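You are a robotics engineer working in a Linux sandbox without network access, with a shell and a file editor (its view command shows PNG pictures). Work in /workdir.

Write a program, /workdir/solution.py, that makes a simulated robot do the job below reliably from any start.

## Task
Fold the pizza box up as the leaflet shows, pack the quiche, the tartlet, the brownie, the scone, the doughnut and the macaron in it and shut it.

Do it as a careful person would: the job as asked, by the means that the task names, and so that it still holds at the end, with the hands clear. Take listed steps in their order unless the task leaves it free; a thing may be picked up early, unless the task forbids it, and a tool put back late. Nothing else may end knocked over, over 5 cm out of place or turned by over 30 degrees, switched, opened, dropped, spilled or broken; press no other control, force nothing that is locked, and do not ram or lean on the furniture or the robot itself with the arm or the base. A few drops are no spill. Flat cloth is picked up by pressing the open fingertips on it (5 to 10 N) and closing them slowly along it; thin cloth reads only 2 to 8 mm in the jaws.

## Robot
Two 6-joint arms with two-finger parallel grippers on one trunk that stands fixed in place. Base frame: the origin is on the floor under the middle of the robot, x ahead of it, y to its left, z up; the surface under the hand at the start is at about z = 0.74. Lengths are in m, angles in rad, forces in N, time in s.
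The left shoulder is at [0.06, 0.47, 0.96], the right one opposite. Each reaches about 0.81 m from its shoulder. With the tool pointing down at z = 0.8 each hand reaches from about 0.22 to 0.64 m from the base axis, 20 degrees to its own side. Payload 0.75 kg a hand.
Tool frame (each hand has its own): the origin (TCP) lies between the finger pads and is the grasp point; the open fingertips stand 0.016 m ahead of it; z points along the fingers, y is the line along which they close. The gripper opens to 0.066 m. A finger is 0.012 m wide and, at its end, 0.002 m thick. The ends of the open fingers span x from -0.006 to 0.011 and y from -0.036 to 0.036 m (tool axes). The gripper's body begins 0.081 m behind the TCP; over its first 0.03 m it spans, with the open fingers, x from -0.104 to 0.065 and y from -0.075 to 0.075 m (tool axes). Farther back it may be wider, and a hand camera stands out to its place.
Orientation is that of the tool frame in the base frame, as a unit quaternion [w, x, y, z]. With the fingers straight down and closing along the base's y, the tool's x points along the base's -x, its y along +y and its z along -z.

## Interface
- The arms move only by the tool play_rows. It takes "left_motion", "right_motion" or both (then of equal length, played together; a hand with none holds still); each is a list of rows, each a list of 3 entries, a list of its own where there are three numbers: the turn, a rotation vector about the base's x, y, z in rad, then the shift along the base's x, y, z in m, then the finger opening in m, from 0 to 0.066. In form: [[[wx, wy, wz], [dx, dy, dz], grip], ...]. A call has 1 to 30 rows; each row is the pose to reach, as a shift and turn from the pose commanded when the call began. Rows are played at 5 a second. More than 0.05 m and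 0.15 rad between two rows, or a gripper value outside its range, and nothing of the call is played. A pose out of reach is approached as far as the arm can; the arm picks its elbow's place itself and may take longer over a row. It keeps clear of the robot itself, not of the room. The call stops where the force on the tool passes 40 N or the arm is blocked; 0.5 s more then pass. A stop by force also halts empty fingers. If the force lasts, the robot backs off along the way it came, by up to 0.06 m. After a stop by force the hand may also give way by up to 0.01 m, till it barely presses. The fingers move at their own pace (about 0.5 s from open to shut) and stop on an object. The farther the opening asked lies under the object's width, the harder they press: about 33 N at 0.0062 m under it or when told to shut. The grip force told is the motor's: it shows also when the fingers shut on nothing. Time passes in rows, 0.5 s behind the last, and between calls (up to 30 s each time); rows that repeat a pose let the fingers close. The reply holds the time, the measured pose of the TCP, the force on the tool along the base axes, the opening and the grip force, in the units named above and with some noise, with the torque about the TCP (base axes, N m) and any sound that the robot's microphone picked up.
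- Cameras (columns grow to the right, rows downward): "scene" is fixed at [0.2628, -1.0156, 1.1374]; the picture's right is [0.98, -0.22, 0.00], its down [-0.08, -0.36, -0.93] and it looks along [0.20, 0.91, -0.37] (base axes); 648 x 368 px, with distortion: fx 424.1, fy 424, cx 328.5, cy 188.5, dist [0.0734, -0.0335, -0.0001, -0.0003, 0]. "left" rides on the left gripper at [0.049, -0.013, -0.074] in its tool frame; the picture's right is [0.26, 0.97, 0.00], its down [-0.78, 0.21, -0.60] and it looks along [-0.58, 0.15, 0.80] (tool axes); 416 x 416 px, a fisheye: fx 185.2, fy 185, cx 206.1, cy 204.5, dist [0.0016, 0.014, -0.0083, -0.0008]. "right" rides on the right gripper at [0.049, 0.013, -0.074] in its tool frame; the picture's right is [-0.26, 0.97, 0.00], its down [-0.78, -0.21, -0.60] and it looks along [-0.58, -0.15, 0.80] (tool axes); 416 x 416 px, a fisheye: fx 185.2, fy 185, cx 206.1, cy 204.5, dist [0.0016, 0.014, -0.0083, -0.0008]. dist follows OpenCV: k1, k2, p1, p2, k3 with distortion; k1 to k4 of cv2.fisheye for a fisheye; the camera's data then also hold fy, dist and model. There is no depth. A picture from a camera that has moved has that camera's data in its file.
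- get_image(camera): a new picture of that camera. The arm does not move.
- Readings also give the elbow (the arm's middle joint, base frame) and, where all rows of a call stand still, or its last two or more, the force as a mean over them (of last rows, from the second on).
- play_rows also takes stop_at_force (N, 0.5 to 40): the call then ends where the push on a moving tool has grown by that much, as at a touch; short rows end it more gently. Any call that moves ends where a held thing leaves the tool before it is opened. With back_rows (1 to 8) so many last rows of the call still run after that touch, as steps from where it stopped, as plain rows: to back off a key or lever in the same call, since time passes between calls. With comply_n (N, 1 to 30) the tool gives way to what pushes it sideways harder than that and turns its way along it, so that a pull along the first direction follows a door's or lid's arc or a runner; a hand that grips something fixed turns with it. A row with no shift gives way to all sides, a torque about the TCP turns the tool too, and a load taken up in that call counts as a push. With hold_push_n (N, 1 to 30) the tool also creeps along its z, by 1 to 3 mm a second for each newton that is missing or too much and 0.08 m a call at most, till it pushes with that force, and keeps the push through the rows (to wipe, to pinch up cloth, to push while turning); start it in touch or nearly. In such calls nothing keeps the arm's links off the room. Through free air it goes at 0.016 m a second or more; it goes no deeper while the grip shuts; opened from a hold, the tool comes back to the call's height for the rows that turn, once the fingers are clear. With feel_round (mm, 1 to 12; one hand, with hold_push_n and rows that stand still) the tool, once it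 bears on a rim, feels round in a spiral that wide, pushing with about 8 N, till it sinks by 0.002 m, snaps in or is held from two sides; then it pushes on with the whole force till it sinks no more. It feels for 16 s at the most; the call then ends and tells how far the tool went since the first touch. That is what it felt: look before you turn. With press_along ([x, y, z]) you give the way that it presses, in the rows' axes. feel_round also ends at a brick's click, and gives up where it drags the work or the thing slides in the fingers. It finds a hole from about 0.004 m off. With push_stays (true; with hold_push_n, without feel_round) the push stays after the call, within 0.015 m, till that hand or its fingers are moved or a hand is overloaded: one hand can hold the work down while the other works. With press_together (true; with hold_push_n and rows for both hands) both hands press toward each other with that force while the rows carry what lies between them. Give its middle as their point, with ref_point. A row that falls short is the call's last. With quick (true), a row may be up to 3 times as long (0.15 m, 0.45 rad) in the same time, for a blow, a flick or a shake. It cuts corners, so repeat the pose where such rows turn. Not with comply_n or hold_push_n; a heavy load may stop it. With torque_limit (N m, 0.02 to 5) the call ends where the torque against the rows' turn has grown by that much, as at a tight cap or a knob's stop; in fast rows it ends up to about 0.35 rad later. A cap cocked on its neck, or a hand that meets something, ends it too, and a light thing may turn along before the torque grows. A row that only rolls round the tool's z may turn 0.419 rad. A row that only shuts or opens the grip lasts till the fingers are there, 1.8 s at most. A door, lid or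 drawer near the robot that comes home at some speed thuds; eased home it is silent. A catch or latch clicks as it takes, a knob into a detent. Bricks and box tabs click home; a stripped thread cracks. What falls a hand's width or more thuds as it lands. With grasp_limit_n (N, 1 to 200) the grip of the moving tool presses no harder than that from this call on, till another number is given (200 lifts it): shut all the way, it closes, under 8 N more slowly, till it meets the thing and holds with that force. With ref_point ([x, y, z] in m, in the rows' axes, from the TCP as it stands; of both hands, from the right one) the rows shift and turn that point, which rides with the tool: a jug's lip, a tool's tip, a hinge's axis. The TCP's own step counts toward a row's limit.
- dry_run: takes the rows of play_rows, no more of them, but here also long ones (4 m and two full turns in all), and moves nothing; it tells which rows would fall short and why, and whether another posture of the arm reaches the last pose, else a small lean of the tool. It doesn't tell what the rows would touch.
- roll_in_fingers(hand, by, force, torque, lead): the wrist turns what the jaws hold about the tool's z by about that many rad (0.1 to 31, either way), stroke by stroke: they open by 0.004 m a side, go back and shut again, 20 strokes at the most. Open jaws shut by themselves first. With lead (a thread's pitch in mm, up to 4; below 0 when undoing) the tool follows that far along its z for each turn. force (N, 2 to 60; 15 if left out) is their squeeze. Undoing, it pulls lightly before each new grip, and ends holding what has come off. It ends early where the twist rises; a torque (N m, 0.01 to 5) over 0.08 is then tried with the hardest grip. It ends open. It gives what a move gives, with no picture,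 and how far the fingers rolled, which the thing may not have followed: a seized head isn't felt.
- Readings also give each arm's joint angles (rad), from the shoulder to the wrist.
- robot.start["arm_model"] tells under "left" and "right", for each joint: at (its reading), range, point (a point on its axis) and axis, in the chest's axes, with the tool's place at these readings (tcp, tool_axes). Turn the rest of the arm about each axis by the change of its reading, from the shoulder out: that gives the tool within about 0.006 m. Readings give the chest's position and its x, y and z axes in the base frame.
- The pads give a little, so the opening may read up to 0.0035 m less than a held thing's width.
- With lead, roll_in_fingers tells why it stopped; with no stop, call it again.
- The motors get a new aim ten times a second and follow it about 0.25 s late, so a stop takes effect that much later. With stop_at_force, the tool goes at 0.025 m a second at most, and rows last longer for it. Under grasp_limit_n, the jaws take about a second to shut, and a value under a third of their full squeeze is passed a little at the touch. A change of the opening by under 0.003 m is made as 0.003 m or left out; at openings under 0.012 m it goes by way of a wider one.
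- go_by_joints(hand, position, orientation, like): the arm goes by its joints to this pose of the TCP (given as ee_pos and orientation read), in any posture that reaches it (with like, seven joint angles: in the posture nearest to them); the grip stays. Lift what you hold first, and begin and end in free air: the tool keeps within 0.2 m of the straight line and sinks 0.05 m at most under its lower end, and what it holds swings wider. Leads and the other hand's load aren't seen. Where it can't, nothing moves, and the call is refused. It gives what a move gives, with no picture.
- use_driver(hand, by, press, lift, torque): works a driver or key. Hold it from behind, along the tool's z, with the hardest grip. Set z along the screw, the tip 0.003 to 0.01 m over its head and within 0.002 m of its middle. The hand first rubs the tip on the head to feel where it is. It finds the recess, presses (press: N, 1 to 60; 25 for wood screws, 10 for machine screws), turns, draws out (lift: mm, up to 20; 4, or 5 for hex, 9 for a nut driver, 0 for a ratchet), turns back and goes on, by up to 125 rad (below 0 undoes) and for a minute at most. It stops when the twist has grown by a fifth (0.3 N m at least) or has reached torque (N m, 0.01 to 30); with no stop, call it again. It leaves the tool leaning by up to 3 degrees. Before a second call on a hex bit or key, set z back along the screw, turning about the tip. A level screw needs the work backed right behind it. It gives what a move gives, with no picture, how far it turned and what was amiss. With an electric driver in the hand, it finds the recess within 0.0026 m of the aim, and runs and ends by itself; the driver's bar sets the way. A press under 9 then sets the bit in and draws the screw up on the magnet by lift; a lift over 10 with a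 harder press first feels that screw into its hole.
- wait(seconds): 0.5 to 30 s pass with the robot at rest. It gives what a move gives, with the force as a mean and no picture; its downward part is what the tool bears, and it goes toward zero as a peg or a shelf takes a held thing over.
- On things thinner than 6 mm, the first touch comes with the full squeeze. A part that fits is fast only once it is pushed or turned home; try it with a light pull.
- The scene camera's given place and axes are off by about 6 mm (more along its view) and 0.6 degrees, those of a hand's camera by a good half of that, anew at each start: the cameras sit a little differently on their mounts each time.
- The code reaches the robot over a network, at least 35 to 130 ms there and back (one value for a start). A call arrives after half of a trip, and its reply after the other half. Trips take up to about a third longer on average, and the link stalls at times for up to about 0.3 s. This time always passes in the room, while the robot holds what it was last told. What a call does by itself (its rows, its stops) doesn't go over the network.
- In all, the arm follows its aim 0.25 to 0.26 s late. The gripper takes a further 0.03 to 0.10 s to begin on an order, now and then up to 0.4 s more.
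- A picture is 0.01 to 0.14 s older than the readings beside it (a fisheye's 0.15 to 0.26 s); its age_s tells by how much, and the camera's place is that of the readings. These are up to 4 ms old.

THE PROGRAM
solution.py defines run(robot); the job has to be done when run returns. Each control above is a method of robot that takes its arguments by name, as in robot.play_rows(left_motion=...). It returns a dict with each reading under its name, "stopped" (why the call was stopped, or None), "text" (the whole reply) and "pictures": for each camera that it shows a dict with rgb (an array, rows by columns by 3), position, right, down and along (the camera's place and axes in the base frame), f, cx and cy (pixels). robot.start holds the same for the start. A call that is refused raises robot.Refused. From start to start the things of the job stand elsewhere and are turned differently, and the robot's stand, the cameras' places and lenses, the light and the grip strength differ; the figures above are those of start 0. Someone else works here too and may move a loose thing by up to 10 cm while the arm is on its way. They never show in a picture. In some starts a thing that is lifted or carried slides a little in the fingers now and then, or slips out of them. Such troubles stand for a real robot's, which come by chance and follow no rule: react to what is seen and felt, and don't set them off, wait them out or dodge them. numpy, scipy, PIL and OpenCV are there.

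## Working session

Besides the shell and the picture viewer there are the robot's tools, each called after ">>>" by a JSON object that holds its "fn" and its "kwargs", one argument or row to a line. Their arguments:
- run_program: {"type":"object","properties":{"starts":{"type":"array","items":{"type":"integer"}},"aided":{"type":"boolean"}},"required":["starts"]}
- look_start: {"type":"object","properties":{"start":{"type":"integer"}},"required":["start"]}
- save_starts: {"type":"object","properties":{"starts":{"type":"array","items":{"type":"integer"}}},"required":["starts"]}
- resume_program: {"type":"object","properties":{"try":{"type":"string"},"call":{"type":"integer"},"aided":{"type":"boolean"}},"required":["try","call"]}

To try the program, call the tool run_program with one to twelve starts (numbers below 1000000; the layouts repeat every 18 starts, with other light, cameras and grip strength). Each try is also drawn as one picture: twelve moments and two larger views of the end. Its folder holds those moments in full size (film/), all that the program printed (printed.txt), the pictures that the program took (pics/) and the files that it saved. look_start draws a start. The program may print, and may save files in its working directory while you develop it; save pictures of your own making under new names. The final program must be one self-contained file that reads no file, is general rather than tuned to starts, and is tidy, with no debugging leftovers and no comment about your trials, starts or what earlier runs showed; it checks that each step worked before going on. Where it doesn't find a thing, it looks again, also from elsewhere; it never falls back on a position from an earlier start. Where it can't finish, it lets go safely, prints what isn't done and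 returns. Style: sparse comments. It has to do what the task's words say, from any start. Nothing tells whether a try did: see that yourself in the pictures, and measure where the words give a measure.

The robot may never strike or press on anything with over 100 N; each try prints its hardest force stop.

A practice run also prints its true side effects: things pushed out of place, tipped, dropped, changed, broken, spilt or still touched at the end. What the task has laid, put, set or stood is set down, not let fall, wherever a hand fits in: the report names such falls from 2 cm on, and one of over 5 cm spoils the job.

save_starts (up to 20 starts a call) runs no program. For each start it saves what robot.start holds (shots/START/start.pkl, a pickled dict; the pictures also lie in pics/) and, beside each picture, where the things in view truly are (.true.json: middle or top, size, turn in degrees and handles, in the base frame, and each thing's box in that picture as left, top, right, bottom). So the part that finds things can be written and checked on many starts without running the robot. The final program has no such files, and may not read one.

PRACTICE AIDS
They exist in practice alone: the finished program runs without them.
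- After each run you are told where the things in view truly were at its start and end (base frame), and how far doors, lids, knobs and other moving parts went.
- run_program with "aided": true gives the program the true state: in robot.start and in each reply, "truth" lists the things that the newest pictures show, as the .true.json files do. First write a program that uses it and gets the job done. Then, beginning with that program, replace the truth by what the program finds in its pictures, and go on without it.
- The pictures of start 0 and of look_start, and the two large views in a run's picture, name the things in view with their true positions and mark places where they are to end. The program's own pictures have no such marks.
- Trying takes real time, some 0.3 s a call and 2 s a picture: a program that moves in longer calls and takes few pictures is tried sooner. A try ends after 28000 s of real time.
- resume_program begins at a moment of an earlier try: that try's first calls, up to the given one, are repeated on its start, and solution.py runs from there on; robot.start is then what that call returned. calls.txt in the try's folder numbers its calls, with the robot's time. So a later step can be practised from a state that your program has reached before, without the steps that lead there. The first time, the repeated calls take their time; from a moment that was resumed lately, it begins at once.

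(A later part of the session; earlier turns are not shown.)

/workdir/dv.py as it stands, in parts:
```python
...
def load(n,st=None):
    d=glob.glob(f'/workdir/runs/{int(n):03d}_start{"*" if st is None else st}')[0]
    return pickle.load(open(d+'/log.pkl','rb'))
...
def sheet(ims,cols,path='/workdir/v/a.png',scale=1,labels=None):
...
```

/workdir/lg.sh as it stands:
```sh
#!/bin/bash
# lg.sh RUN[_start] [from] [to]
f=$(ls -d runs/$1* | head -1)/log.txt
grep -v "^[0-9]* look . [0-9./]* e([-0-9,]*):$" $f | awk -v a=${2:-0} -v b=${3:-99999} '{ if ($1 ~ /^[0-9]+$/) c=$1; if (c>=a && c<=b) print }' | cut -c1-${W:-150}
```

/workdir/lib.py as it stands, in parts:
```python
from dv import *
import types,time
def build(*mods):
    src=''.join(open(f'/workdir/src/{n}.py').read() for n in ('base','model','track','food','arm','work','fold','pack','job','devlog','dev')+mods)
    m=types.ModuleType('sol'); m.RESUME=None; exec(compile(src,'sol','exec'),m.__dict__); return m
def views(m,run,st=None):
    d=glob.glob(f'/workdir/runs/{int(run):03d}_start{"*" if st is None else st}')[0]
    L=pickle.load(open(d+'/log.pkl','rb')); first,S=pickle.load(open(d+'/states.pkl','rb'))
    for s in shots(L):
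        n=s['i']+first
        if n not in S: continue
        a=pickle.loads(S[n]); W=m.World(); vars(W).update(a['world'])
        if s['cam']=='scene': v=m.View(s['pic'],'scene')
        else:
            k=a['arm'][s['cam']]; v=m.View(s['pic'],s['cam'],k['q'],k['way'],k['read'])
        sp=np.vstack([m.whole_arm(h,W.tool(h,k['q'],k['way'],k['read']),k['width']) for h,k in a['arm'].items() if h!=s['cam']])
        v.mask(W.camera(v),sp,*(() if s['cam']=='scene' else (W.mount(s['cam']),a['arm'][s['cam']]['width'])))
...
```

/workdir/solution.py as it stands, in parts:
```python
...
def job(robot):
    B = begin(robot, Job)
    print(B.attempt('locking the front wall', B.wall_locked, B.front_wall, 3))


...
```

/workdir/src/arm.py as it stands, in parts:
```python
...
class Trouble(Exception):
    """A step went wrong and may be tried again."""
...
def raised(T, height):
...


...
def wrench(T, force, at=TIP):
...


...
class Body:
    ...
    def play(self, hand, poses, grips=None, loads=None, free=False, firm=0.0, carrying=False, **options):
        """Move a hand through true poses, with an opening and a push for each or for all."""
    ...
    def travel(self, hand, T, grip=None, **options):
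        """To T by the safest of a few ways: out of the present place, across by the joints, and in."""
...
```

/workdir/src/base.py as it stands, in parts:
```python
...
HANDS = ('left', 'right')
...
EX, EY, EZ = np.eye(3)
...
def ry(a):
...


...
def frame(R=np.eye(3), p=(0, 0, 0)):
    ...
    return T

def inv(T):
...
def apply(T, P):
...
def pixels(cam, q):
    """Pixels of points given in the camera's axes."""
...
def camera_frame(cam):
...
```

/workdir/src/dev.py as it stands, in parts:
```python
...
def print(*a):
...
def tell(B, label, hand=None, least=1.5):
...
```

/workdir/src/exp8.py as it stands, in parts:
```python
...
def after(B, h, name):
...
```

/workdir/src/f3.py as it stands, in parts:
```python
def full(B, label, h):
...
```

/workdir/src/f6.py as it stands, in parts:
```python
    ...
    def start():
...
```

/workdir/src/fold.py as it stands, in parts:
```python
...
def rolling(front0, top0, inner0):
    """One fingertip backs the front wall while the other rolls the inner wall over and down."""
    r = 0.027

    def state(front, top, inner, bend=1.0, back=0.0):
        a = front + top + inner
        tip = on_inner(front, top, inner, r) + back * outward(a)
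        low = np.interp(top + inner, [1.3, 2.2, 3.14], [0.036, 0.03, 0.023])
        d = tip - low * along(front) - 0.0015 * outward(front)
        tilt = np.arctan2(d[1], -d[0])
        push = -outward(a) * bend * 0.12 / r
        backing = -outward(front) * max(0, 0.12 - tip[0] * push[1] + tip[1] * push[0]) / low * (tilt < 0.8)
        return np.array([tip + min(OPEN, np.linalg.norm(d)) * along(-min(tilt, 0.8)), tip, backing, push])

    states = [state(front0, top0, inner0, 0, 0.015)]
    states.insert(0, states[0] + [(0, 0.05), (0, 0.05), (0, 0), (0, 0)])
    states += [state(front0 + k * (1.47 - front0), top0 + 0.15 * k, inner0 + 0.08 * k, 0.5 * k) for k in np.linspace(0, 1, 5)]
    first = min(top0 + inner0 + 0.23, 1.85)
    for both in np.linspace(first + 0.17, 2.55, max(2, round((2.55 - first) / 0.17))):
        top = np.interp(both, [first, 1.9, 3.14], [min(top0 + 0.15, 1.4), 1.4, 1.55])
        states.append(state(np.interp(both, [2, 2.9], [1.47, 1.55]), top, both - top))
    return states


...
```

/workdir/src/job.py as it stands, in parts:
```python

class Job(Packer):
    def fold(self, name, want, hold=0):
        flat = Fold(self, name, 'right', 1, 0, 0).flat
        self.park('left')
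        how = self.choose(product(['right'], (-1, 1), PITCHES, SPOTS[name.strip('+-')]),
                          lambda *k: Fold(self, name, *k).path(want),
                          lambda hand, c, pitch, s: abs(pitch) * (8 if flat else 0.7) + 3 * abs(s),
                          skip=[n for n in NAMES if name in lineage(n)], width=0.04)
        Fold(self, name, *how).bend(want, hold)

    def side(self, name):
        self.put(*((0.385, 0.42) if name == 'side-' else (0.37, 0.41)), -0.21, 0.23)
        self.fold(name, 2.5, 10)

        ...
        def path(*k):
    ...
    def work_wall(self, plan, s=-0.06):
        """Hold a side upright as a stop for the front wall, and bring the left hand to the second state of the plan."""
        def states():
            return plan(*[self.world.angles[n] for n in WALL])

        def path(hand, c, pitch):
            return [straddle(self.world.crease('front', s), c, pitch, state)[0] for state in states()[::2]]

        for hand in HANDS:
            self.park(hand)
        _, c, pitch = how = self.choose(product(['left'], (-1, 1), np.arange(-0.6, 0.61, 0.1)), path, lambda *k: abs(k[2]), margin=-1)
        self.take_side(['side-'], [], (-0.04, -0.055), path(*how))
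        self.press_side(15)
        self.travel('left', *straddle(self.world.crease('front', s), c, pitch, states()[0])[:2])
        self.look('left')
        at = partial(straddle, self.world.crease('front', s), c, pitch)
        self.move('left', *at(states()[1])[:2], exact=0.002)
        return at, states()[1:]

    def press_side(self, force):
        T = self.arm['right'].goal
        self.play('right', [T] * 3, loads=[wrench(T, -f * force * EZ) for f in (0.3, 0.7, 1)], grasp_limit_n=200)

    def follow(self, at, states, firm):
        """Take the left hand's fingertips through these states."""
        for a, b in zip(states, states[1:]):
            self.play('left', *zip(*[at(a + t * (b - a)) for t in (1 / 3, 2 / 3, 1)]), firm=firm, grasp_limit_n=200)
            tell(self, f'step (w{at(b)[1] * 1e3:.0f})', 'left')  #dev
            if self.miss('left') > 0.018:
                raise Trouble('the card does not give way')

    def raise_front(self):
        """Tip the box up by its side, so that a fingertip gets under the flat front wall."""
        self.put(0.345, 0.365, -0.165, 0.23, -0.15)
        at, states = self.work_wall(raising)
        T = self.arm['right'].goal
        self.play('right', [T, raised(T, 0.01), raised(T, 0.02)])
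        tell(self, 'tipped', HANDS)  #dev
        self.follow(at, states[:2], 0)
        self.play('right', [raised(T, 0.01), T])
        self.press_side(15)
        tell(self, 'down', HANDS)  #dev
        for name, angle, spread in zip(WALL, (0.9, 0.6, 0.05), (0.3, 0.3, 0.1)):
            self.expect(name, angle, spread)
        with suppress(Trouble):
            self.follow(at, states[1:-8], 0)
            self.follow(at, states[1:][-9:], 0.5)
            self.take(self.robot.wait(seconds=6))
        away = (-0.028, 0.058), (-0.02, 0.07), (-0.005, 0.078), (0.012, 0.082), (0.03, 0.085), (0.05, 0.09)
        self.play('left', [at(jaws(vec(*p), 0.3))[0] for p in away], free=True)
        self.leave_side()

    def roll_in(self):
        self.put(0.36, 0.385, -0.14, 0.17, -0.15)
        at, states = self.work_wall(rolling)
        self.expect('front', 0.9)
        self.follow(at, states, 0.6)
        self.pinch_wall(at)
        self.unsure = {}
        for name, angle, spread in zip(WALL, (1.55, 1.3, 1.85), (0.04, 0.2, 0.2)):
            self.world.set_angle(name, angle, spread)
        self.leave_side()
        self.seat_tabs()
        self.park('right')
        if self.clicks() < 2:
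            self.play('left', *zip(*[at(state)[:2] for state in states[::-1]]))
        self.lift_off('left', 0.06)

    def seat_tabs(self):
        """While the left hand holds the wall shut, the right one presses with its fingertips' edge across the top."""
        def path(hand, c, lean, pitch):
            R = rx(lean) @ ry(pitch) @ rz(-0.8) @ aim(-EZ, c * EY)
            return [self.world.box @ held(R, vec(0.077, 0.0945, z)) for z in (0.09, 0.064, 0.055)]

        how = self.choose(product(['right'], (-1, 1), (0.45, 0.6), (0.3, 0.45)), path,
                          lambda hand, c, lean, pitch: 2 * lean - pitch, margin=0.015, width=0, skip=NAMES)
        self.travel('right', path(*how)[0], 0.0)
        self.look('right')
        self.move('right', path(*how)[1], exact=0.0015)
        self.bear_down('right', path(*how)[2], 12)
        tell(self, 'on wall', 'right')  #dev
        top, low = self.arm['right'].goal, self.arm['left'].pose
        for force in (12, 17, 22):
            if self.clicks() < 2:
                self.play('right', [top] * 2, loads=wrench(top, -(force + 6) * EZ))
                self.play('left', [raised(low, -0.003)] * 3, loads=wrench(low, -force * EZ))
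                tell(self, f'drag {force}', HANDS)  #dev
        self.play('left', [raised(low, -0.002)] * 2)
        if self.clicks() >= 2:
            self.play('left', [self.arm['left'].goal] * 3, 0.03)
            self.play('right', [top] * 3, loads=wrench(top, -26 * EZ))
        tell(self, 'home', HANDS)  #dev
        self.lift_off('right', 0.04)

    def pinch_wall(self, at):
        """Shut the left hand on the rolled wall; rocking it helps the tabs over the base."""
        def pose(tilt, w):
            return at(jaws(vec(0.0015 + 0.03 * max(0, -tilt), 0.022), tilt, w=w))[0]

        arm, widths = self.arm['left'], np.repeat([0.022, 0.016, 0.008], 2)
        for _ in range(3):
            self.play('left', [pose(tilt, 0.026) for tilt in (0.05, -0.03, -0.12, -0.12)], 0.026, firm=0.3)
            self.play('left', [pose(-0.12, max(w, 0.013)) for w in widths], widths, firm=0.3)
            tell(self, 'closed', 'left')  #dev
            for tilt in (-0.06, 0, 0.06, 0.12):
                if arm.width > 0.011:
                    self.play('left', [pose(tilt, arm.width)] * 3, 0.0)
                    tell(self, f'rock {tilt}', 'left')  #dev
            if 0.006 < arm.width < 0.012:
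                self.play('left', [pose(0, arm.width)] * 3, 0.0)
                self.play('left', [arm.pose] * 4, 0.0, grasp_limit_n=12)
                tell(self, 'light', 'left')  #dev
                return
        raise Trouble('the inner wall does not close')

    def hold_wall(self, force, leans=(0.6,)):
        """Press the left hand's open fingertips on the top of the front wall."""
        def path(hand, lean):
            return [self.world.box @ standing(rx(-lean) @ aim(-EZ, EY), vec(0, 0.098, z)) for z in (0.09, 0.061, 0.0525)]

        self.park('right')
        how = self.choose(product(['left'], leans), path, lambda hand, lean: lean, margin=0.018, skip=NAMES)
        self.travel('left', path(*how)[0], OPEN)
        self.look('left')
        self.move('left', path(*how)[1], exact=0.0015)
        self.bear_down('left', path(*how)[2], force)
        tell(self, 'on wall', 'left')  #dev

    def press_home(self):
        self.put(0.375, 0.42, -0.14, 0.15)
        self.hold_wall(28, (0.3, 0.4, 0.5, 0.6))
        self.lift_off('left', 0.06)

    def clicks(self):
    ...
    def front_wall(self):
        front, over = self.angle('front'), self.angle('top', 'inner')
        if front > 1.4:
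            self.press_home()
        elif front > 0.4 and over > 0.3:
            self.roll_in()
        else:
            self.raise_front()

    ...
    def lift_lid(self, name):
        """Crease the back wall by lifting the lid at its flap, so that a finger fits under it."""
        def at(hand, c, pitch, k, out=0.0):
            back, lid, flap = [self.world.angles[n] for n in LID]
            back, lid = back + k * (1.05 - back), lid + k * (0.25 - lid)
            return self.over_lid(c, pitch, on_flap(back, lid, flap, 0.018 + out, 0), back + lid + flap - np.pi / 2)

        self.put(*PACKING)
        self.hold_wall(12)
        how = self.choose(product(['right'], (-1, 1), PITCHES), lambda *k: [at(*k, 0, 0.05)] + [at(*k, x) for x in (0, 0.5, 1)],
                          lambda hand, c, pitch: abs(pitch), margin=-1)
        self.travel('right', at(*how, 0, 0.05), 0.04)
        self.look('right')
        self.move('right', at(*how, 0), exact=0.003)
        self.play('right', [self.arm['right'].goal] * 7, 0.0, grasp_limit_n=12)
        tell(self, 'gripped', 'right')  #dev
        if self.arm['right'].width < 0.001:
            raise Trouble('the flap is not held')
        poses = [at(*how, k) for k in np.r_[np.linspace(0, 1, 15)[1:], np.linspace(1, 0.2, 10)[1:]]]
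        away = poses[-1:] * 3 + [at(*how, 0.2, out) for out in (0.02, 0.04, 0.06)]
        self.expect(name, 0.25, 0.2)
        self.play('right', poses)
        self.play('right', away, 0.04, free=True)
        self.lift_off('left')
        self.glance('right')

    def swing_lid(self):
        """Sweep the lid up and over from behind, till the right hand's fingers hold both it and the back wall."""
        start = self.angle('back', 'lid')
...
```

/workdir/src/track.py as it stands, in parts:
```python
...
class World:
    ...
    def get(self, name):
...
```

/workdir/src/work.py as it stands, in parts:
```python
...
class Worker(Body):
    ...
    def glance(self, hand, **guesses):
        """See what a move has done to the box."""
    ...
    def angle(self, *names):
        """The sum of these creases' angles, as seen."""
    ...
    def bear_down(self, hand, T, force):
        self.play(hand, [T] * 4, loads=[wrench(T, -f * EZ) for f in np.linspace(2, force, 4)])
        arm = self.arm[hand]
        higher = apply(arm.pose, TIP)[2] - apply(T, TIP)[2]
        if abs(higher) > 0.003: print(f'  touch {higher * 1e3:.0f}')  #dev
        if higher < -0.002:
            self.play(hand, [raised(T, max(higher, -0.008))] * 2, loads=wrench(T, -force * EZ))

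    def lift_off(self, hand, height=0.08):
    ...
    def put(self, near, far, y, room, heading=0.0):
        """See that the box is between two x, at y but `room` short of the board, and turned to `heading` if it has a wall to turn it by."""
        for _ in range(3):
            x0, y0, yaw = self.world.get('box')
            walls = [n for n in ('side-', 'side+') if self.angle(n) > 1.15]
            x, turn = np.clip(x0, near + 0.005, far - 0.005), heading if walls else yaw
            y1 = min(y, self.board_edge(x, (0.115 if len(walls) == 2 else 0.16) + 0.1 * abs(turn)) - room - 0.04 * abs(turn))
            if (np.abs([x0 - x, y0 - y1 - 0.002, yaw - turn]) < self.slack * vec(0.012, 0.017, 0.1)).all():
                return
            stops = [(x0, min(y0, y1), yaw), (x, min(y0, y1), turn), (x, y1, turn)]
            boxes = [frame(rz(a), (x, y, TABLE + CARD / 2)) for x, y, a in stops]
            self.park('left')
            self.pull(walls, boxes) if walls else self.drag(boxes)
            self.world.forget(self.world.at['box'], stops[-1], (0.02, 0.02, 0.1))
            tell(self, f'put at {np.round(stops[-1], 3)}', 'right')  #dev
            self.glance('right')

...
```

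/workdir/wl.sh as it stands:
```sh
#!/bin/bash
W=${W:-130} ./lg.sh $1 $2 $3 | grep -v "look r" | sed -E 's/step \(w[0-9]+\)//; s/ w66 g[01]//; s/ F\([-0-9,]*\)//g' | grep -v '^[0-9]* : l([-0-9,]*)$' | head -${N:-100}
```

```bash
cd /workdir && python3 t34.py 093 339 366 | grep -v "get_image\|go_by" | cut -c1-150; python3 t34.py 090 466 485 | grep " l "; python3 t34.py 092 354 372 | grep " l ";  python3 t34.py 091 337 359 | grep " l "; python3 - <<'E'
from lib import *
m=build()
ims=[];lab=[]
for st in (0,2,5,7,14,16):
    S=pickle.load(open(f'shots/{st}/start.pkl','rb')); cam=S['pictures']['scene']; im=cam['rgb'].copy()
    im=cv2.resize(im,None,fx=2,fy=2,interpolation=cv2.INTER_CUBIC)
    C=m.camera_frame(cam)
    for x,col in ((0.24,(255,0,0)),(0.26,(0,255,0)),(0.28,(0,0,255))):
        P=np.array([(x,y,0.74) for y in np.linspace(-0.55,0.3,25)])
        for u,v in m.pixels(cam,m.apply(m.inv(C),P))*2+.5: cv2.circle(im,(int(u),int(v)),1,col,-1)
    ims.append(im[330:730,260:660]);lab.append(str(st))
sheet(ims,3,labels=lab)
E
```

```text
339 play_rows l 27,26,25 -> w27.7 g10  {'grasp_limit_n': 200} 
340 play_rows l 26,26,26,26 -> w27.5 g4  {} 
341 play_rows l 22,22,16,16,8,8 -> w17.2 g0  {} stopped in row 4 (left hand): the held thing left the tool; the commanded pose is now the measured one
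342 play_rows r 0 -> w2.2 g33  {} 
343 play_rows l 16,8,8 -> w10.9 g16  {} 
344 play_rows l 0,0,0,0 -> w8.7 g23  {} 
345 play_rows l 0,0,0,0 -> w8.7 g22  {'grasp_limit_n': 12} 
346 play_rows r 40,40,40,40,40,40 -> w40.1 g0  {} 
347 play_rows r 40,40,40,40,40 -> w40.1 g0  {} 
349 play_rows r 0 -> w0.0 g24  {} 
350 play_rows r 0,0,0,0 -> w0.0 g25  {} 
352 play_rows r 0 -> w0.0 g25  {} 
353 play_rows r 0 -> w0.0 g25  {} 
354 play_rows r 0 -> w0.0 g25  {} 
355 play_rows r 0,0,0,0 -> w0.0 g24  {} 
356 play_rows r 0,0 -> w0.0 g25  {} 
357 play_rows r 0,0 -> w0.0 g25  {} 
358 play_rows l 0,0,0 -> w8.3 g21  {} 
359 play_rows r 0,0 -> w0.0 g24  {} 
360 play_rows l 0,0,0 -> w8.3 g22  {} 
361 play_rows r 0,0 -> w0.0 g25  {} 
362 play_rows l 0,0,0 -> w8.3 g22  {} 
363 play_rows l 0,0 -> w8.3 g21  {} 
364 play_rows r 0,0,0,0 -> w0.0 g24  {} 
365 play_rows r 0,0,0,0,0 -> w0.0 g24  {} 
466 play_rows l 25 -> w23.7 g2  {'grasp_limit_n': 200} 
467 play_rows l 26,26,26,26 -> w26.9 g2  {} 
468 play_rows l 22,22,16,16,8,8 -> w9.7 g15  {} 
469 play_rows l 0,0,0,0 -> w8.4 g21  {} 
470 play_rows l 0,0,0,0 -> w8.7 g12  {'grasp_limit_n': 12} 
483 play_rows l 0,0,0 -> w9.0 g13  {} 
484 play_rows l 30,30,30 -> w30.0 g0  {} 
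354 play_rows l 25 -> w24.1 g2  {'grasp_limit_n': 200} 
355 play_rows l 26,26,26,26 -> w24.5 g2  {} 
356 play_rows l 22,22,16,16,8,8 -> w9.4 g16  {} 
357 play_rows l 0,0,0 -> w7.9 g30  {} 
358 play_rows l 0,0,0,0 -> w8.6 g15  {'grasp_limit_n': 12} 
370 play_rows l 0,0,0 -> w8.6 g13  {} 
371 play_rows l 30,30,30 -> w29.9 g0  {} 
337 play_rows l 27,26,25 -> w25.2 g2  {'grasp_limit_n': 200} 
338 play_rows l 26,26,26,26 -> w25.8 g4  {} 
339 play_rows l 22,22,16,16,8,8 -> w9.0 g17  {} 
340 play_rows l 0,0,0,0 -> w8.3 g15  {} 
341 play_rows l 0,0,0,0 -> w8.7 g16  {'grasp_limit_n': 12} 
354 play_rows l 0,0,0 -> w9.0 g17  {} 
356 play_rows l 0,0,0 -> w9.0 g17  {} 
358 play_rows l 0,0,0 -> w9.2 g18  {} 
359 play_rows l 30,30,30,30 -> w30.1 g1  {} stopped in row 2 (left hand): the force on the tool passed its limit at 40 N (the readings are from after the 
```

View /workdir/v/a.png

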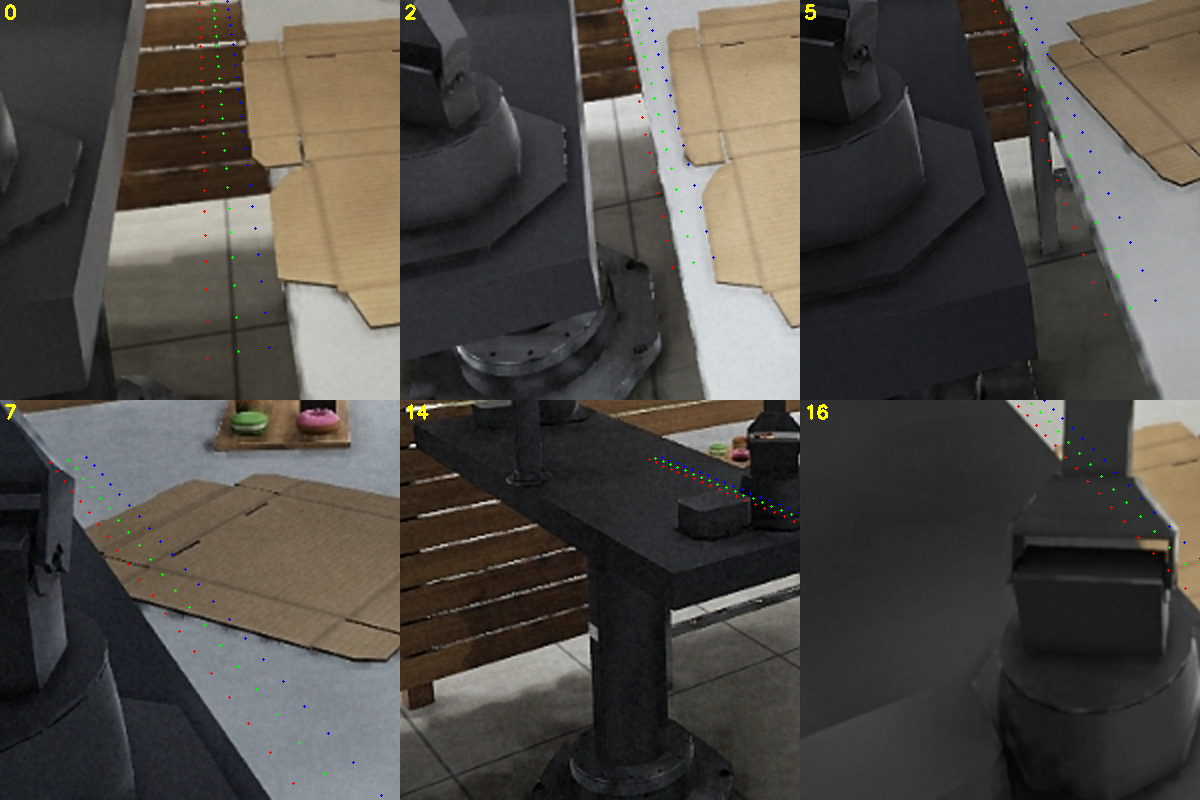

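```bash
cd /workdir && python3 - <<'E'
from lib import *
m=build()
ims=[];lab=[]
xs=np.linspace(0.12,0.36,121); ys=np.linspace(0.45,-0.6,106)
P=np.array([(x,y,0.74) for y in ys for x in xs])
for st in range(18):
    S=pickle.load(open(f'shots/{st}/start.pkl','rb')); row=[]
    for c in ('scene','left','right'):
        cam=S['pictures'][c]; C=m.camera_frame(cam); q=m.apply(m.inv(C),P)
        uv=m.pixels(cam,q).astype(np.float32).reshape(len(ys),len(xs),2)
        im=cv2.remap(cam['rgb'],uv[...,0],uv[...,1],cv2.INTER_LINEAR)
        for k,x in enumerate((0.2,0.24,0.28,0.32)): im[::6,int(round((x-0.12)/0.002))]=[(255,255,0),(255,0,0),(0,255,0),(0,255,255)][k]
        row.append(im); row.append(np.full((len(ys),3,3),255,np.uint8))
    ims.append(np.hstack(row));lab.append(str(st))
sheet(ims,3,labels=lab)
E
```

```text
(no output)
```

View /workdir/v/a.png

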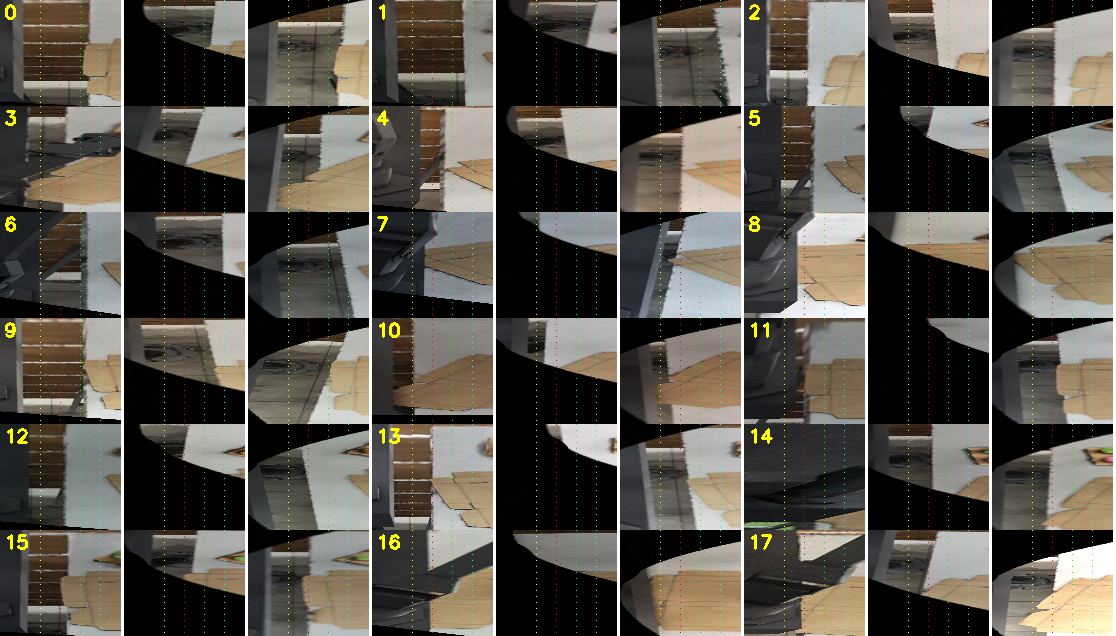

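```bash
cd /workdir && python3 - <<'E'
import sys
sys.path.insert(0,'/workdir'); from ed import sub
s=open('/workdir/src/job.py').read()
a=s.index('    def press_side('); b=s.index('    def follow(')
s=s[:a]+s[b:]
s=s.replace("""        self.press_side(15)
        self.travel('left',""","""        self.play('right', [raised(self.arm['right'].goal, 0.001)] * 2, grasp_limit_n=200)
        self.travel('left',""").replace("""        self.play('right', [raised(T, 0.01), T])
        self.press_side(15)
""","""        self.play('right', [raised(T, 0.01), T, T])
""")
s=s.replace("(0.385, 0.42) if name == 'side-'","(0.402, 0.42) if name == 'side-'")
a=s.index("        top, low = self.arm['right'].goal, self.arm['left'].pose"); b=s.index('    def pinch_wall(')
s=s[:a]+'''        top, low = self.arm['right'].goal, raised(self.arm['left'].pose, -0.003)
        # The pads' friction holds the inner wall up, so they drag down, twist and ease.
        for force, twist, squeeze in ((18, 0, 12), (26, 0.12, 12), (26, 0.12, 5)):
            if self.clicks() < 2:
                self.play('right', [top] * 2, loads=wrench(top, -force * EZ))
                poses = [low @ frame(ry(k * twist * np.sign(low[0, 0]))) for k in (0, 1, 0, 1, 0)]
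                self.play('left', poses, 0.0, wrench(low, -12 * EZ), grasp_limit_n=squeeze)
                tell(self, f'drag {force}', HANDS)  #dev
        self.play('left', [self.arm['left'].pose] * 3, 0.03)
        self.play('right', [top] * 3, loads=wrench(top, -28 * EZ))
        tell(self, 'home', HANDS)  #dev
        self.lift_off('right', 0.04)

'''+s[b:]
a=s.index("        arm, widths = self.arm['left'], np.repeat("); b=s.index('    def hold_wall(')
s=s[:a]+'''        arm, widths = self.arm['left'], np.repeat([0.022, 0.016, 0.008], 2)
        for _ in range(3):
            self.play('left', [pose(tilt, 0.026) for tilt in (0.05, -0.03, -0.12, -0.12)], 0.026, firm=0.3)
            self.play('left', [pose(-0.12, max(w, 0.013)) for w in widths], widths)
            tell(self, 'closed', 'left')  #dev
            for tilt in (-0.06, 0, 0.06, 0.12):
                if arm.width > 0.0112:
                    self.play('left', [pose(tilt, arm.width)] * 3, 0.0)
                    tell(self, f'rock {tilt}', 'left')  #dev
            if 0.006 < arm.width < 0.012:
                self.play('left', [pose(0, arm.width)] * 4, 0.0, grasp_limit_n=12)
                tell(self, 'light', 'left')  #dev
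                return
        raise Trouble('the inner wall does not close')

'''+s[b:]
s=s.replace("""        self.bear_down('left', path(*how)[2], force)
""","""        self.bear_down('left', path(*how)[2], 10)
        self.play('left', [self.arm['left'].goal] * 2, loads=wrench(self.arm['left'].goal, -force * EZ))
""")
s=s.replace("""        self.put(0.375, 0.42, -0.14, 0.15)
        self.hold_wall(28, (0.3, 0.4, 0.5, 0.6))
        self.lift_off('left', 0.06)
""","""        if not self.put(*ROLLING):
            self.hold_wall(28, (0.3, 0.4, 0.5, 0.6))
            self.lift_off('left', 0.06)
""").replace("self.put(0.36, 0.385, -0.14, 0.17, -0.15)","self.put(*ROLLING)").replace("elif front > 0.4 and over > 0.3:","elif over > 0.3:")
s=s.replace("""

class Job(Packer):""","""

ROLLING = 0.365, 0.385, -0.14, 0.17, -0.15


class Job(Packer):""",1)
s=s.replace("""        front, over = self.angle('front'), self.angle('top', 'inner')
        if front > 1.4:
            self.press_home()
        elif over > 0.3:""","""        if self.angle('front') > 1.4:
            self.press_home()
        elif self.angle('top', 'inner') > 0.3:""")
open('/workdir/src/job.py','w').write(s)
sub('work','''        if higher < -0.002:''','''        if higher < -0.012:
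            raise Trouble('nothing is under the fingertips')
        if higher < -0.002:''')
sub('work','''        for _ in range(3):
            x0, y0, yaw = self.world.get('box')''','''        for moves in range(3):
            x0, y0, yaw = self.world.get('box')''')
sub('work','''.all():
                return
            stops''','''.all():
                return moves
            stops''')
sub('work','''            self.glance('right')

    def drag''','''            self.glance('right')
        return 3

    def drag''')
sub('work','''and turned to `heading` if it has a wall to turn it by."""''','''and turned to `heading` if it has a wall to turn it by.

        Tells how often it was moved.
        """''')
sub('fold','''    r = 0.027

    def state(front, top, inner, bend=1.0, back=0.0):
        a = front + top + inner
''','''    def state(front, top, inner, bend=1.0, back=0.0):
        a, r = front + top + inner, np.interp(top + inner, [1.2, 1.6], [0.025, 0.031])
''')
E
sed -i 's/self.put(0.345, 0.365, -0.165, 0.23, -0.15)/self.put(0.365, 0.385, -0.165, 0.23, -0.15)/' src/job.py
./mk.py x1 077_start0@247 077_start2@374 077_start5@260 077_start14@244
```

```text
/workdir/runs/077_start0 247 ['clock']
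/workdir/runs/077_start2 374 ['clock']
/workdir/runs/077_start5 260 ['clock']
/workdir/runs/077_start14 244 ['clock']
```

>>> {"fn": "resume_program", "kwargs": {
  "try": "077_start0",
  "call": 247,
  "aided": true
}}

```text
start 0: the program ran to its end; ended at 587 s after 119 calls; force stops 0; side effects: none; picture: runs/094_start0/film.png
truly, at the start (base frame, m): pizza box middle [0.435, -0.171, 0.741], turned 179.0 degrees; quiche middle [0.557, 0.168, 0.759], turned -24.0 degrees; pizza box inside top [0.435, -0.173, 0.743], turned 179.0 degrees; tartlet middle [0.632, 0.135, 0.759], turned -24.0 degrees; brownie middle [0.59, 0.243, 0.76], turned -24.0 degrees; scone middle [0.665, 0.21, 0.763], turned -24.0 degrees; doughnut middle [0.622, 0.318, 0.761], turned -24.0 degrees; macaron middle [0.697, 0.286, 0.761], turned -24.0 degrees; pizza box right front ear middle [0.316, -0.042, 0.741], turned to -0.0 degrees (shut 90.0, open 0.0); pizza box right side middle [0.313, -0.169, 0.741], turned to 0.0 degrees (shut 90.0, open 0.0); pizza box front wall middle [0.437, -0.045, 0.741], turned to -0.0 degrees (shut 90.0, open 0.0); pizza box wall top middle [0.438, -0.016, 0.741], turned to -0.0 degrees (shut 90.0, open 0.0); pizza box inner wall middle [0.438, 0.012, 0.741], turned to 0.0 degrees (shut 90.0, open 0.0); pastry board middle [0.627, 0.227, 0.745], turned -24.0 degrees; pizza box right back ear middle [0.311, -0.295, 0.741], turned to 0.0 degrees (shut 90.0, open 0.0); pizza box left front ear middle [0.559, -0.046, 0.741], turned to -0.0 degrees (shut 90.0, open 0.0)
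truly, at the end (base frame, m): pizza box middle [0.39, -0.136, 0.741], turned 171.0 degrees; quiche middle [0.557, 0.168, 0.759], turned -24.0 degrees; pizza box inside top [0.389, -0.138, 0.743], turned 171.0 degrees; tartlet middle [0.632, 0.135, 0.759], turned -24.0 degrees; brownie middle [0.59, 0.243, 0.76], turned -24.0 degrees; scone middle [0.665, 0.21, 0.763], turned -24.0 degrees; doughnut middle [0.622, 0.318, 0.761], turned -24.0 degrees; macaron middle [0.697, 0.286, 0.761], turned -24.0 degrees; pizza box wall top middle [0.404, -0.039, 0.792], turned to 89.3 degrees (shut 90.0, open 0.0); pizza box front wall middle [0.405, -0.035, 0.767], turned to 89.4 degrees (shut 90.0, open 0.0); pizza box inner wall middle [0.404, -0.042, 0.767], turned to 89.8 degrees (shut 90.0, open 0.0); pizza box left side middle [0.485, -0.151, 0.767], turned to 89.2 degrees (shut 90.0, open 0.0); pizza box left front ear middle [0.471, -0.049, 0.767], turned to 89.6 degrees (shut 90.0, open 0.0); pizza box left back ear middle [0.443, -0.245, 0.767], turned to 87.5 degrees (shut 90.0, open 0.0); pizza box right side middle [0.294, -0.121, 0.767], turned to 89.2 degrees (shut 90.0, open 0.0); pizza box right back ear middle [0.307, -0.223, 0.767], turned to 89.0 degrees (shut 90.0, open 0.0)
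truly, parts that move: pizza box right front ear turns from 90 (shut) to 0 (open) degrees: -0 at the start, -0 to 129.3 on the way, 89.6 at the end; pizza box right side turns from 90 (shut) to 0 (open) degrees: 0 at the start, 0 to 92 on the way, 89.2 at the end; pizza box front wall turns from 90 (shut) to 0 (open) degrees: -0 at the start, -0 to 91.8 on the way, 89.4 at the end; pizza box wall top turns from 90 (shut) to 0 (open) degrees: -0 at the start, -0.2 to 98.3 on the way, 89.3 at the end; pizza box inner wall turns from 90 (shut) to 0 (open) degrees: 0 at the start, 0 to 110.4 on the way, 89.8 at the end; pizza box right back ear turns from 90 (shut) to 0 (open) degrees: 0 at the start, 0 to 89.1 on the way, 89 at the end; pizza box left front ear turns from 90 (shut) to 0 (open) degrees: -0 at the start, -0 to 105.9 on the way, 89.6 at the end; pizza box back wall turns from 90 (shut) to 0 (open) degrees: -0.2 at the start, -1.3 to 0.8 on the way, 0.1 at the end
366 calls, cpu 22
  wall (173, 1.0, -3.0, -0.0) (170, -8.0, 17.0, -7.0)
  wall (171, 51.0, 34.0, 9.0) (127, 32.0, 51.0, 4.0)
  wall (181, 91.0, 81.0, 100.0) (107, 68.0, 63.0, 43.0)
True
```

>>> {"fn": "resume_program", "kwargs": {
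  "try": "077_start5",
  "call": 260,
  "aided": true
}}

```text
start 5: the program ran to its end; ended at 701 s after 179 calls; force stops 0; side effects: none; picture: runs/095_start5/film.png
truly, at the start (base frame, m): pizza box middle [0.439, -0.247, 0.741], turned -169.0 degrees; quiche middle [0.44, 0.303, 0.759], turned -122.0 degrees; pizza box inside top [0.44, -0.249, 0.743], turned -169.0 degrees; tartlet middle [0.397, 0.233, 0.759], turned -122.0 degrees; brownie middle [0.51, 0.26, 0.76], turned -122.0 degrees; scone middle [0.467, 0.19, 0.763], turned -122.0 degrees; doughnut middle [0.58, 0.217, 0.761], turned -122.0 degrees; macaron middle [0.537, 0.147, 0.761], turned -122.0 degrees; pizza box right front ear middle [0.295, -0.146, 0.741], turned to -0.0 degrees (shut 90.0, open 0.0); pizza box wall top middle [0.409, -0.095, 0.741], turned to -0.0 degrees (shut 90.0, open 0.0); pizza box inner wall middle [0.404, -0.067, 0.741], turned to 0.0 degrees (shut 90.0, open 0.0); pizza box front wall middle [0.415, -0.123, 0.741], turned to -0.0 degrees (shut 90.0, open 0.0); pastry board middle [0.489, 0.225, 0.745], turned -122.0 degrees; pizza box right side middle [0.32, -0.271, 0.741], turned to 0.0 degrees (shut 90.0, open 0.0); pizza box left front ear middle [0.534, -0.098, 0.741], turned to -0.0 degrees (shut 90.0, open 0.0); pizza box left side middle [0.559, -0.223, 0.741], turned to 0.0 degrees (shut 90.0, open 0.0)
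truly, at the end (base frame, m): pizza box middle [0.372, -0.137, 0.742], turned 171.0 degrees; quiche middle [0.44, 0.303, 0.759], turned -122.0 degrees; pizza box inside top [0.371, -0.139, 0.743], turned 171.0 degrees; tartlet middle [0.397, 0.233, 0.759], turned -122.0 degrees; brownie middle [0.51, 0.26, 0.76], turned -122.0 degrees; scone middle [0.467, 0.19, 0.763], turned -122.0 degrees; doughnut middle [0.58, 0.217, 0.761], turned -122.0 degrees; macaron middle [0.537, 0.147, 0.761], turned -122.0 degrees; pizza box inner wall middle [0.391, -0.014, 0.812], turned to 1.3 degrees (shut 90.0, open 0.0); pizza box wall top middle [0.392, -0.008, 0.785], turned to 49.8 degrees (shut 90.0, open 0.0); pizza box front wall middle [0.389, -0.022, 0.762], turned to 52.9 degrees (shut 90.0, open 0.0); pizza box right side middle [0.273, -0.122, 0.766], turned to 81.5 degrees (shut 90.0, open 0.0); pizza box left front ear middle [0.459, -0.05, 0.772], turned to 88.7 degrees (shut 90.0, open 0.0); pizza box right front ear middle [0.316, -0.028, 0.771], turned to 87.5 degrees (shut 90.0, open 0.0); pizza box right back ear middle [0.285, -0.224, 0.771], turned to 88.0 degrees (shut 90.0, open 0.0); pizza box left side middle [0.472, -0.153, 0.766], turned to 77.3 degrees (shut 90.0, open 0.0)
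truly, parts that move: pizza box right front ear turns from 90 (shut) to 0 (open) degrees: -0 at the start, -5.5 to 172 on the way, 87.5 at the end; pizza box wall top turns from 90 (shut) to 0 (open) degrees: -0 at the start, -0.3 to 87.9 on the way, 49.8 at the end; pizza box inner wall turns from 90 (shut) to 0 (open) degrees: 0 at the start, 0 to 10.2 on the way, 1.3 at the end; pizza box front wall turns from 90 (shut) to 0 (open) degrees: -0 at the start, -0 to 92.3 on the way, 52.9 at the end; pizza box right side turns from 90 (shut) to 0 (open) degrees: 0 at the start, 0 to 137.3 on the way, 81.5 at the end; pizza box left front ear turns from 90 (shut) to 0 (open) degrees: -0 at the start, -0.1 to 172 on the way, 88.7 at the end; pizza box left side turns from 90 (shut) to 0 (open) degrees: 0 at the start, 0 to 133.2 on the way, 77.3 at the end; pizza box back wall turns from 90 (shut) to 0 (open) degrees: -0 at the start, -0.9 to 0.6 on the way, -0.2 at the end
439 calls, cpu 38
  wall (153, 53.0, 37.0, 9.0) (107, 36.0, 40.0, 32.0)
locking the front wall: the card does not give way
  wall (161, 51.0, 35.0, 20.0) (160, 52.0, 49.0, 4.0)
False
```

```bash
cd /workdir; ./wl.sh 094 | cut -c1-200; ./wl.sh 095 | cut -c1-200
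```

```text
  wall (173, 1.0, -3.0, -0.0) (170, -8.0, 17.0, -7.0)
253 look l 0.86/243 e(-3,-6,-2): s+=80 s-=80 fe+=90 fe-=88 be+=88 box(394,-213,742,1,t0)
253 == locking the front wall:
  chose right side- 0 -1 0.0 cost 0.00 strain 0.00
262 put at [ 0.38  -0.165 -0.15 ]: box(385,-161,741,-8,t0) r(-1,1,0) w40 g0
  chose left 1 -0.0 cost 0.01 strain 0.01
  chose right side- -0.06 1 0.0 cost 0.28 strain 0.00
274 look l 0.93/192 e(-2,-5,-1): s-=90 box(386,-165,742,-9,t0)
276 tipped: s-=85 box(386,-164,753,-9,t5) l(-1,-1,-0) r(1,0,0) w2 g32
278 down: s-=92 front=4 top=3 inner=2 box(385,-167,745,-9,t2) l(-0,3,-2) r(3,-1,2) w2 g33
281 : front=11 top=7 inner=6 l(1,5,-3)
282 : front=22 top=10 inner=9 l(0,3,-1)
283 : front=37 l(3,3,-0)
284 : front=55 top=7 inner=6 l(2,1,2)
285 : front=68 l(1,-1,2)
286 : fe-=90 front=91 top=12 l(-4,-3,-1)
287 : fe+=95 fe-=107 top=14 inner=8 l(-1,0,-2)
288 : fe+=97 fe-=117 top=24 l(1,2,0)
289 : top=43 l(3,2,0)
290 : s-=90 fe+=100 fe-=129 top=49 inner=10 box(386,-169,741,-10,t0) l(5,4,3)
291 : fe+=104 top=65 l(4,3,5)
  wall (171, 51.0, 34.0, 9.0) (127, 32.0, 51.0, 4.0)
301 look l 0.70/250 e(-2,-6,-1) [front~51 lead -1] [top~34 lead -1 !] [inner~9 lead -1 !]: s-=80 fe+=91 fe-=88 front=52 top=40 inn
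301 == locking the front wall:
  chose right side- 0 -1 0.0 cost 0.00 strain 0.00
310 put at [ 0.38 -0.14 -0.15]: box(382,-137,742,-8,t0) r(-0,1,-1) w40 g0
  chose left 1 -0.1 cost 0.65 strain 0.55
  chose right side- -0.06 1 0.0 cost 0.46 strain 0.05
322 look l 0.92/233 e(-2,-3,-1) [top~34 !] [inner~8 !]: s-=89 box(384,-140,743,-8,t1)
324 : l(0,1,1) w44 g0
325 : front=61 l(1,1,-0) w44 g0
326 : front=71 l(0,-0,-0) w44 g0
327 : front=78 top=43 l(0,1,0) w44 g0
328 : front=86 top=47 l(0,0,-1) w44 g0
329 : fe+=96 front=90 top=49 inner=3 l(-1,-1,0) w42 g1
330 : fe+=98 fe-=90 top=52 inner=6 l(-0,-0,1) w42 g0
331 : fe-=93 top=60 inner=9 box(384,-143,743,-8,t1) l(2,1,2) w42 g2
332 : top=74 l(2,1,1) w42 g1
333 : top=88 l(2,1,1) w42 g0
334 : fe-=91 top=94 inner=11 l(2,-1,3) w39 g0
335 : top=96 inner=13 l(2,-3,7) w36 g0
336 : fe+=96 inner=21 l(2,-5,8) w33 g0
337 : fe+=93 top=98 inner=47 l(-6,-5,-3) w28 g1
339 closed: fe+=90 top=78 inner=91 l(-5,-10,5) w16 g22
340 rock -0.06: top=70 inner=110 l(-3,-5,3) w8 g28
341 light: l(-5,-6,1) w9 g14
  chose right 1 0.6 0.3 cost 1.08 strain 0.18
351 on wall: top=72 inner=108 r(-2,2,-2) w0 g26
353 drag 18: top=86 inner=95 l(0,-0,2) w9 g13 r(-3,0,-4) w0 g26 <heard: click, click>
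355 home: top=89 inner=90 l(-1,1,-2) w30 g0 r(-3,0,-4) w0 g26
  wall (181, 91.0, 81.0, 100.0) (107, 68.0, 63.0, 43.0)
366 look l 0.70/318 e(-1,-4,-1) [top~81 !] [inner~100 !]:
True
  wall (171, 0.0, -0.0, 0.0) (170, -8.0, 19.0, -6.0)
266 look l 0.89/222 e(4,-10,-1): s+=77 s-=81 fe+=89 fe-=88 be+=88 box(379,-200,742,-2,t0)
266 == locking the front wall:
  chose right side- 0 -1 0.0 cost 0.00 strain 0.00
275 put at [ 0.38  -0.165 -0.15 ]: box(376,-152,742,-8,t0) r(0,1,1) w40 g0
  chose left 1 -0.0 cost 0.00 strain 0.00
  chose right side- -0.06 1 0.0 cost 0.28 strain 0.00
287 look l 0.92/182 e(3,-11,-1): s-=88 box(380,-150,745,-9,t1)
289 tipped: s-=84 box(375,-151,755,-8,t6) l(1,-0,-1) r(1,0,-0) w2 g33
291 down: s-=90 front=5 top=3 inner=2 box(373,-154,741,-8,t0) l(0,2,-1) r(1,1,1) w2 g33
293 : front=7 l(2,5,-2)
294 : front=12 top=7 inner=6 l(3,5,-1)
295 : front=23 top=9 inner=8 l(3,3,-1)
296 : front=39 l(4,2,1)
297 : front=54 l(3,1,1)
298 : front=65 top=7 inner=5 l(1,1,1)
299 : fe+=92 fe-=92 front=91 l(-7,-5,-1)
300 : fe-=101 top=9 l(-5,-0,-4)
301 : fe+=94 fe-=110 l(1,5,-5)
302 : fe-=117 top=12 box(375,-158,741,-9,t0) l(4,6,-2)
303 : fe-=119 top=8 inner=1 box(375,-161,741,-10,t0) l(9,10,-1)
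304 : fe+=99 fe-=151 front=92 l(11,9,5)
  wall (164, 51.0, 4.0, -0.0) (136, 50.0, 26.0, 2.0)
314 look l 0.73/244 e(6,-12,-1) [front~51 lead -1] [top~4 lead -1] [inner~-0 lead -1]: s-=82 fe+=89 fe-=88 front=52 top=1
314 == locking the front wall:
  chose left 1 -0.1 cost 0.10 strain 0.00
  chose right side- -0.06 1 0.0 cost 0.28 strain 0.00
327 look l 0.92/198 e(4,-11,-2): s-=89 box(379,-167,743,-10,t0)
329 tipped: s-=83 box(379,-164,755,-10,t6) l(1,-1,1) r(1,1,1) w2 g33
331 down: s-=90 box(377,-167,741,-10,t0) l(0,0,-1) r(1,1,1) w2 g33
332 : front=63 l(-3,-4,0)
333 : front=75 l(1,-0,2)
334 : fe+=92 fe-=97 front=91 top=10 inner=6 l(-2,0,-2)
335 : fe+=95 fe-=114 top=12 l(1,4,-4)
336 : fe-=117 l(8,10,-5)
337 : fe+=97 fe-=129 top=15 box(377,-170,741,-10,t0) l(10,11,-1)
338 : fe+=99 fe-=149 top=11 inner=2 box(378,-173,741,-11,t0) l(15,13,-0)
  wall (170, 51.0, 6.0, -1.0) (160, 41.0, 26.0, -4.0)
347 look l 0.76/262 e(5,-11,-1) [front~51 lead -1] [top~6 lead -1] [inner~-1 lead -1]: s-=81 fe+=89 fe-=88 front=52 top=1
347 == locking the front wall:
  chose right side- 0 -1 0.0 cost 0.00 strain 0.00
356 put at [ 0.38  -0.165 -0.15 ]: box(375,-159,742,-8,t0) r(0,0,0) w40 g0
  chose left 1 -0.0 cost 0.07 strain 0.07
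  chose right side- -0.06 1 0.0 cost 0.28 strain 0.00
368 look l 0.89/196 e(4,-11,-2): s-=89 box(372,-162,743,-8,t1)
370 tipped: s-=83 box(374,-155,756,-8,t6) l(-1,0,-0) r(1,0,1) w2 g31
372 down: s-=89 box(371,-159,741,-7,t0) l(0,1,-1) r(0,-0,1) w2 g30
373 : front=66 l(-2,-4,1)
374 : front=77 l(1,0,2)
375 : fe+=94 fe-=111 front=91 top=13 inner=8 l(0,2,-3)
376 : fe-=115 top=22 inner=10 l(2,2,-1)
377 : fe+=99 top=38 l(2,2,-1)
378 : fe+=104 top=52 l(2,2,-0)
379 : fe+=109 top=65 l(2,3,0)
380 : fe+=112 top=74 l(2,2,2)
  wall (153, 53.0, 37.0, 9.0) (107, 36.0, 40.0, 32.0)
390 look l 0.73/238 e(3,-11,-1) [front~53 lead -1] [top~37 lead -1 !] [inner~9 lead -1 !]: s-=82 fe+=89 fe-=88 front=53 top=44 inn
390 == locking the front wall:
  chose right side- 0 -1 0.0 cost 0.00 strain 0.00
399 put at [ 0.375 -0.14  -0.15 ]: box(372,-129,742,-8,t0) r(0,1,-0) w40 g0
  chose left 1 -0.0 cost 0.66 strain 0.66
  chose right side- -0.06 1 0.0 cost 0.44 strain 0.09
411 look l 0.86/204 e(5,-8,-1) [top~37 !] [inner~10 !]: s-=90 box(373,-134,742,-9,t0)
413 : l(1,1,-1) w43 g0
414 : front=61 l(1,1,-1) w43 g0
415 : front=69 top=46 l(0,1,-0) w43 g0
416 : front=77 top=50 l(0,1,-0) w43 g0
417 : fe+=94 fe-=89 front=85 top=52 l(0,0,-0) w43 g0
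418 : fe+=100 front=88 top=58 inner=3 l(-0,-0,-1) w43 g1
419 : fe+=105 front=90 top=61 l(-0,-1,1) w43 g1
420 : fe+=109 top=68 inner=6 l(1,1,1) w43 g1
421 : fe+=112 fe-=92 top=75 inner=7 l(1,1,3) w43 g1
422 : fe-=94 top=86 l(1,-0,3) w40 g0
423 : fe-=98 top=88 inner=9 l(2,-3,7) w37 g0
424 : l(3,-5,12) w34 g0
425 : l(3,-7,16) w32 g4
locking the front wall: the card does not give way
433 look l 0.86/252 e(3,-7,-0) [front~54 lead 38] [top~39 !] [inner~11 !]: s-=82 fe+=89 fe-=88 front=53 top=50 inner=1 box(372,-13
  wall (161, 51.0, 35.0, 20.0) (160, 52.0, 49.0, 4.0)
439 look l 0.83/224 e(6,-12,-1) [fe+~94 !] [top~35 !] [inner~20 !]:
False
```

```bash
cd /workdir && cat > t41.py <<'E'
import glob,pickle,numpy as np
for d in sorted(glob.glob('runs/*')):
    if int(d[5:8])<50: continue
    try: L=pickle.load(open(d+'/log.pkl','rb'))
    except Exception: continue
    for side in ('right','left'):
        S=[]
        for e in L:
            t={k['name']:k['now'] for k in e[2].get('truth',[]) if 'now' in k}
            g=lambda n:t.get(f'pizza box {side} {n}',np.nan)
            S.append((g('side'),g('front ear'),g('back ear')))
        S=np.array(S)
        if np.isnan(S[:,0]).all() or np.nanmax(S[:,0])<125: continue
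        k=np.nanargmax(S[:,0]); after=S[k+1:k+12]
        print(d[5:],side[0],'max %.0f'%S[k,0],'ears %.0f %.0f'%tuple(S[k,1:]),'-> rest %.0f ears %.0f %.0f'%(np.nanmin(after[:,0]),*[ (after[~np.isnan(after[:,j]),j][-1:].tolist() or [np.nan])[0] for j in (1,2)]))
E
python3 t41.py 2>/dev/null | sort -k4 -n | awk '{print}' | cut -c1-80 | awk '!s[$4]++'; W=150 ./lg.sh 087 | grep -n "bend 1\|nipped" | tail -5;  W=150 ./lg.sh 077_start5 | grep "bend 1[0-9][0-9]\|nipped" | head -8
```

```text
055_start3 l max 128 ears 0 0 -> rest 76 ears 0 0
077_start2 r max 129 ears 0 0 -> rest 76 ears 0 0
052_start3 r max 130 ears 0 0 -> rest 77 ears 0 0
055_start3 r max 132 ears -1 -1 -> rest 75 ears -1 -1
077_start5 l max 133 ears -0 -0 -> rest 77 ears -0 -0
077_start0 l max 134 ears -0 -0 -> rest 79 ears -0 -0
077_start14 r max 135 ears -1 -1 -> rest 80 ears -1 -1
056_start3 r max 136 ears -3 -3 -> rest 80 ears -1 -1
077_start14 l max 137 ears -4 -4 -> rest 80 ears -1 -1
087_start2 l max 138 ears -6 -6 -> rest 80 ears -0 -1
072_start7 r max 139 ears -9 -9 -> rest 83 ears 0 0
072_start0 l max 141 ears -13 -13 -> rest 83 ears -4 -4
072_start2 r max 142 ears -17 -17 -> rest 85 ears -6 -6
056_start3 l max 144 ears -20 -20 -> rest 85 ears -7 -7
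072_start7 l max 154 ears -56 -56 -> rest 92 ears -31 -31
54:179 nipped: s+=125 box(290,-232,741,6,t0) r(1,-3,-1) w32 g2 F(5,1,12)
58:193 bend 111 r0.02 (w53) a50: s+=87 r(1,-0,0) w52 g1 F(4,2,14)
59:194 bend 142 r0.33 (w40) a49: s+=119 box(260,-239,741,9,t0) r(2,-1,0) w38 g1 F(6,2,13)
60:195 bend 143 r0.33 (w39) a50: r(1,-2,-0) w38 g1 F(4,2,23)
61:196 nipped: s+=133 r(-1,-2,-1) w33 g4 F(5,2,12)
70 bend 110 r0.53 (w32) a22: s-=109 r(-3,-4,-0) w30 g0 F(-4,-3,24)
71 bend 142 r0.68 (w19) a21: s-=136 r(-5,-4,-1) w16 g8 F(-6,-4,24)
72 bend 143 r0.70 (w18) a20: s-=137 fe-=-6 be-=-5 r(-5,-3,-1) w15 g6 F(-6,-4,25)
73 nipped: box(424,-215,741,11,t0) r(-5,-3,-1) w14 g4 F(-5,-4,17)
147 bend 129 r0.87 (w22) a21: s+=129 r(-2,3,-3) w18 g0 F(4,3,20)
148 bend 143 r0.87 (w13) a21: s+=133 r(-1,2,0) w15 g0 F(3,2,24)
149 nipped: s+=132 r(-2,3,-0) w16 g0 F(3,3,16)
```

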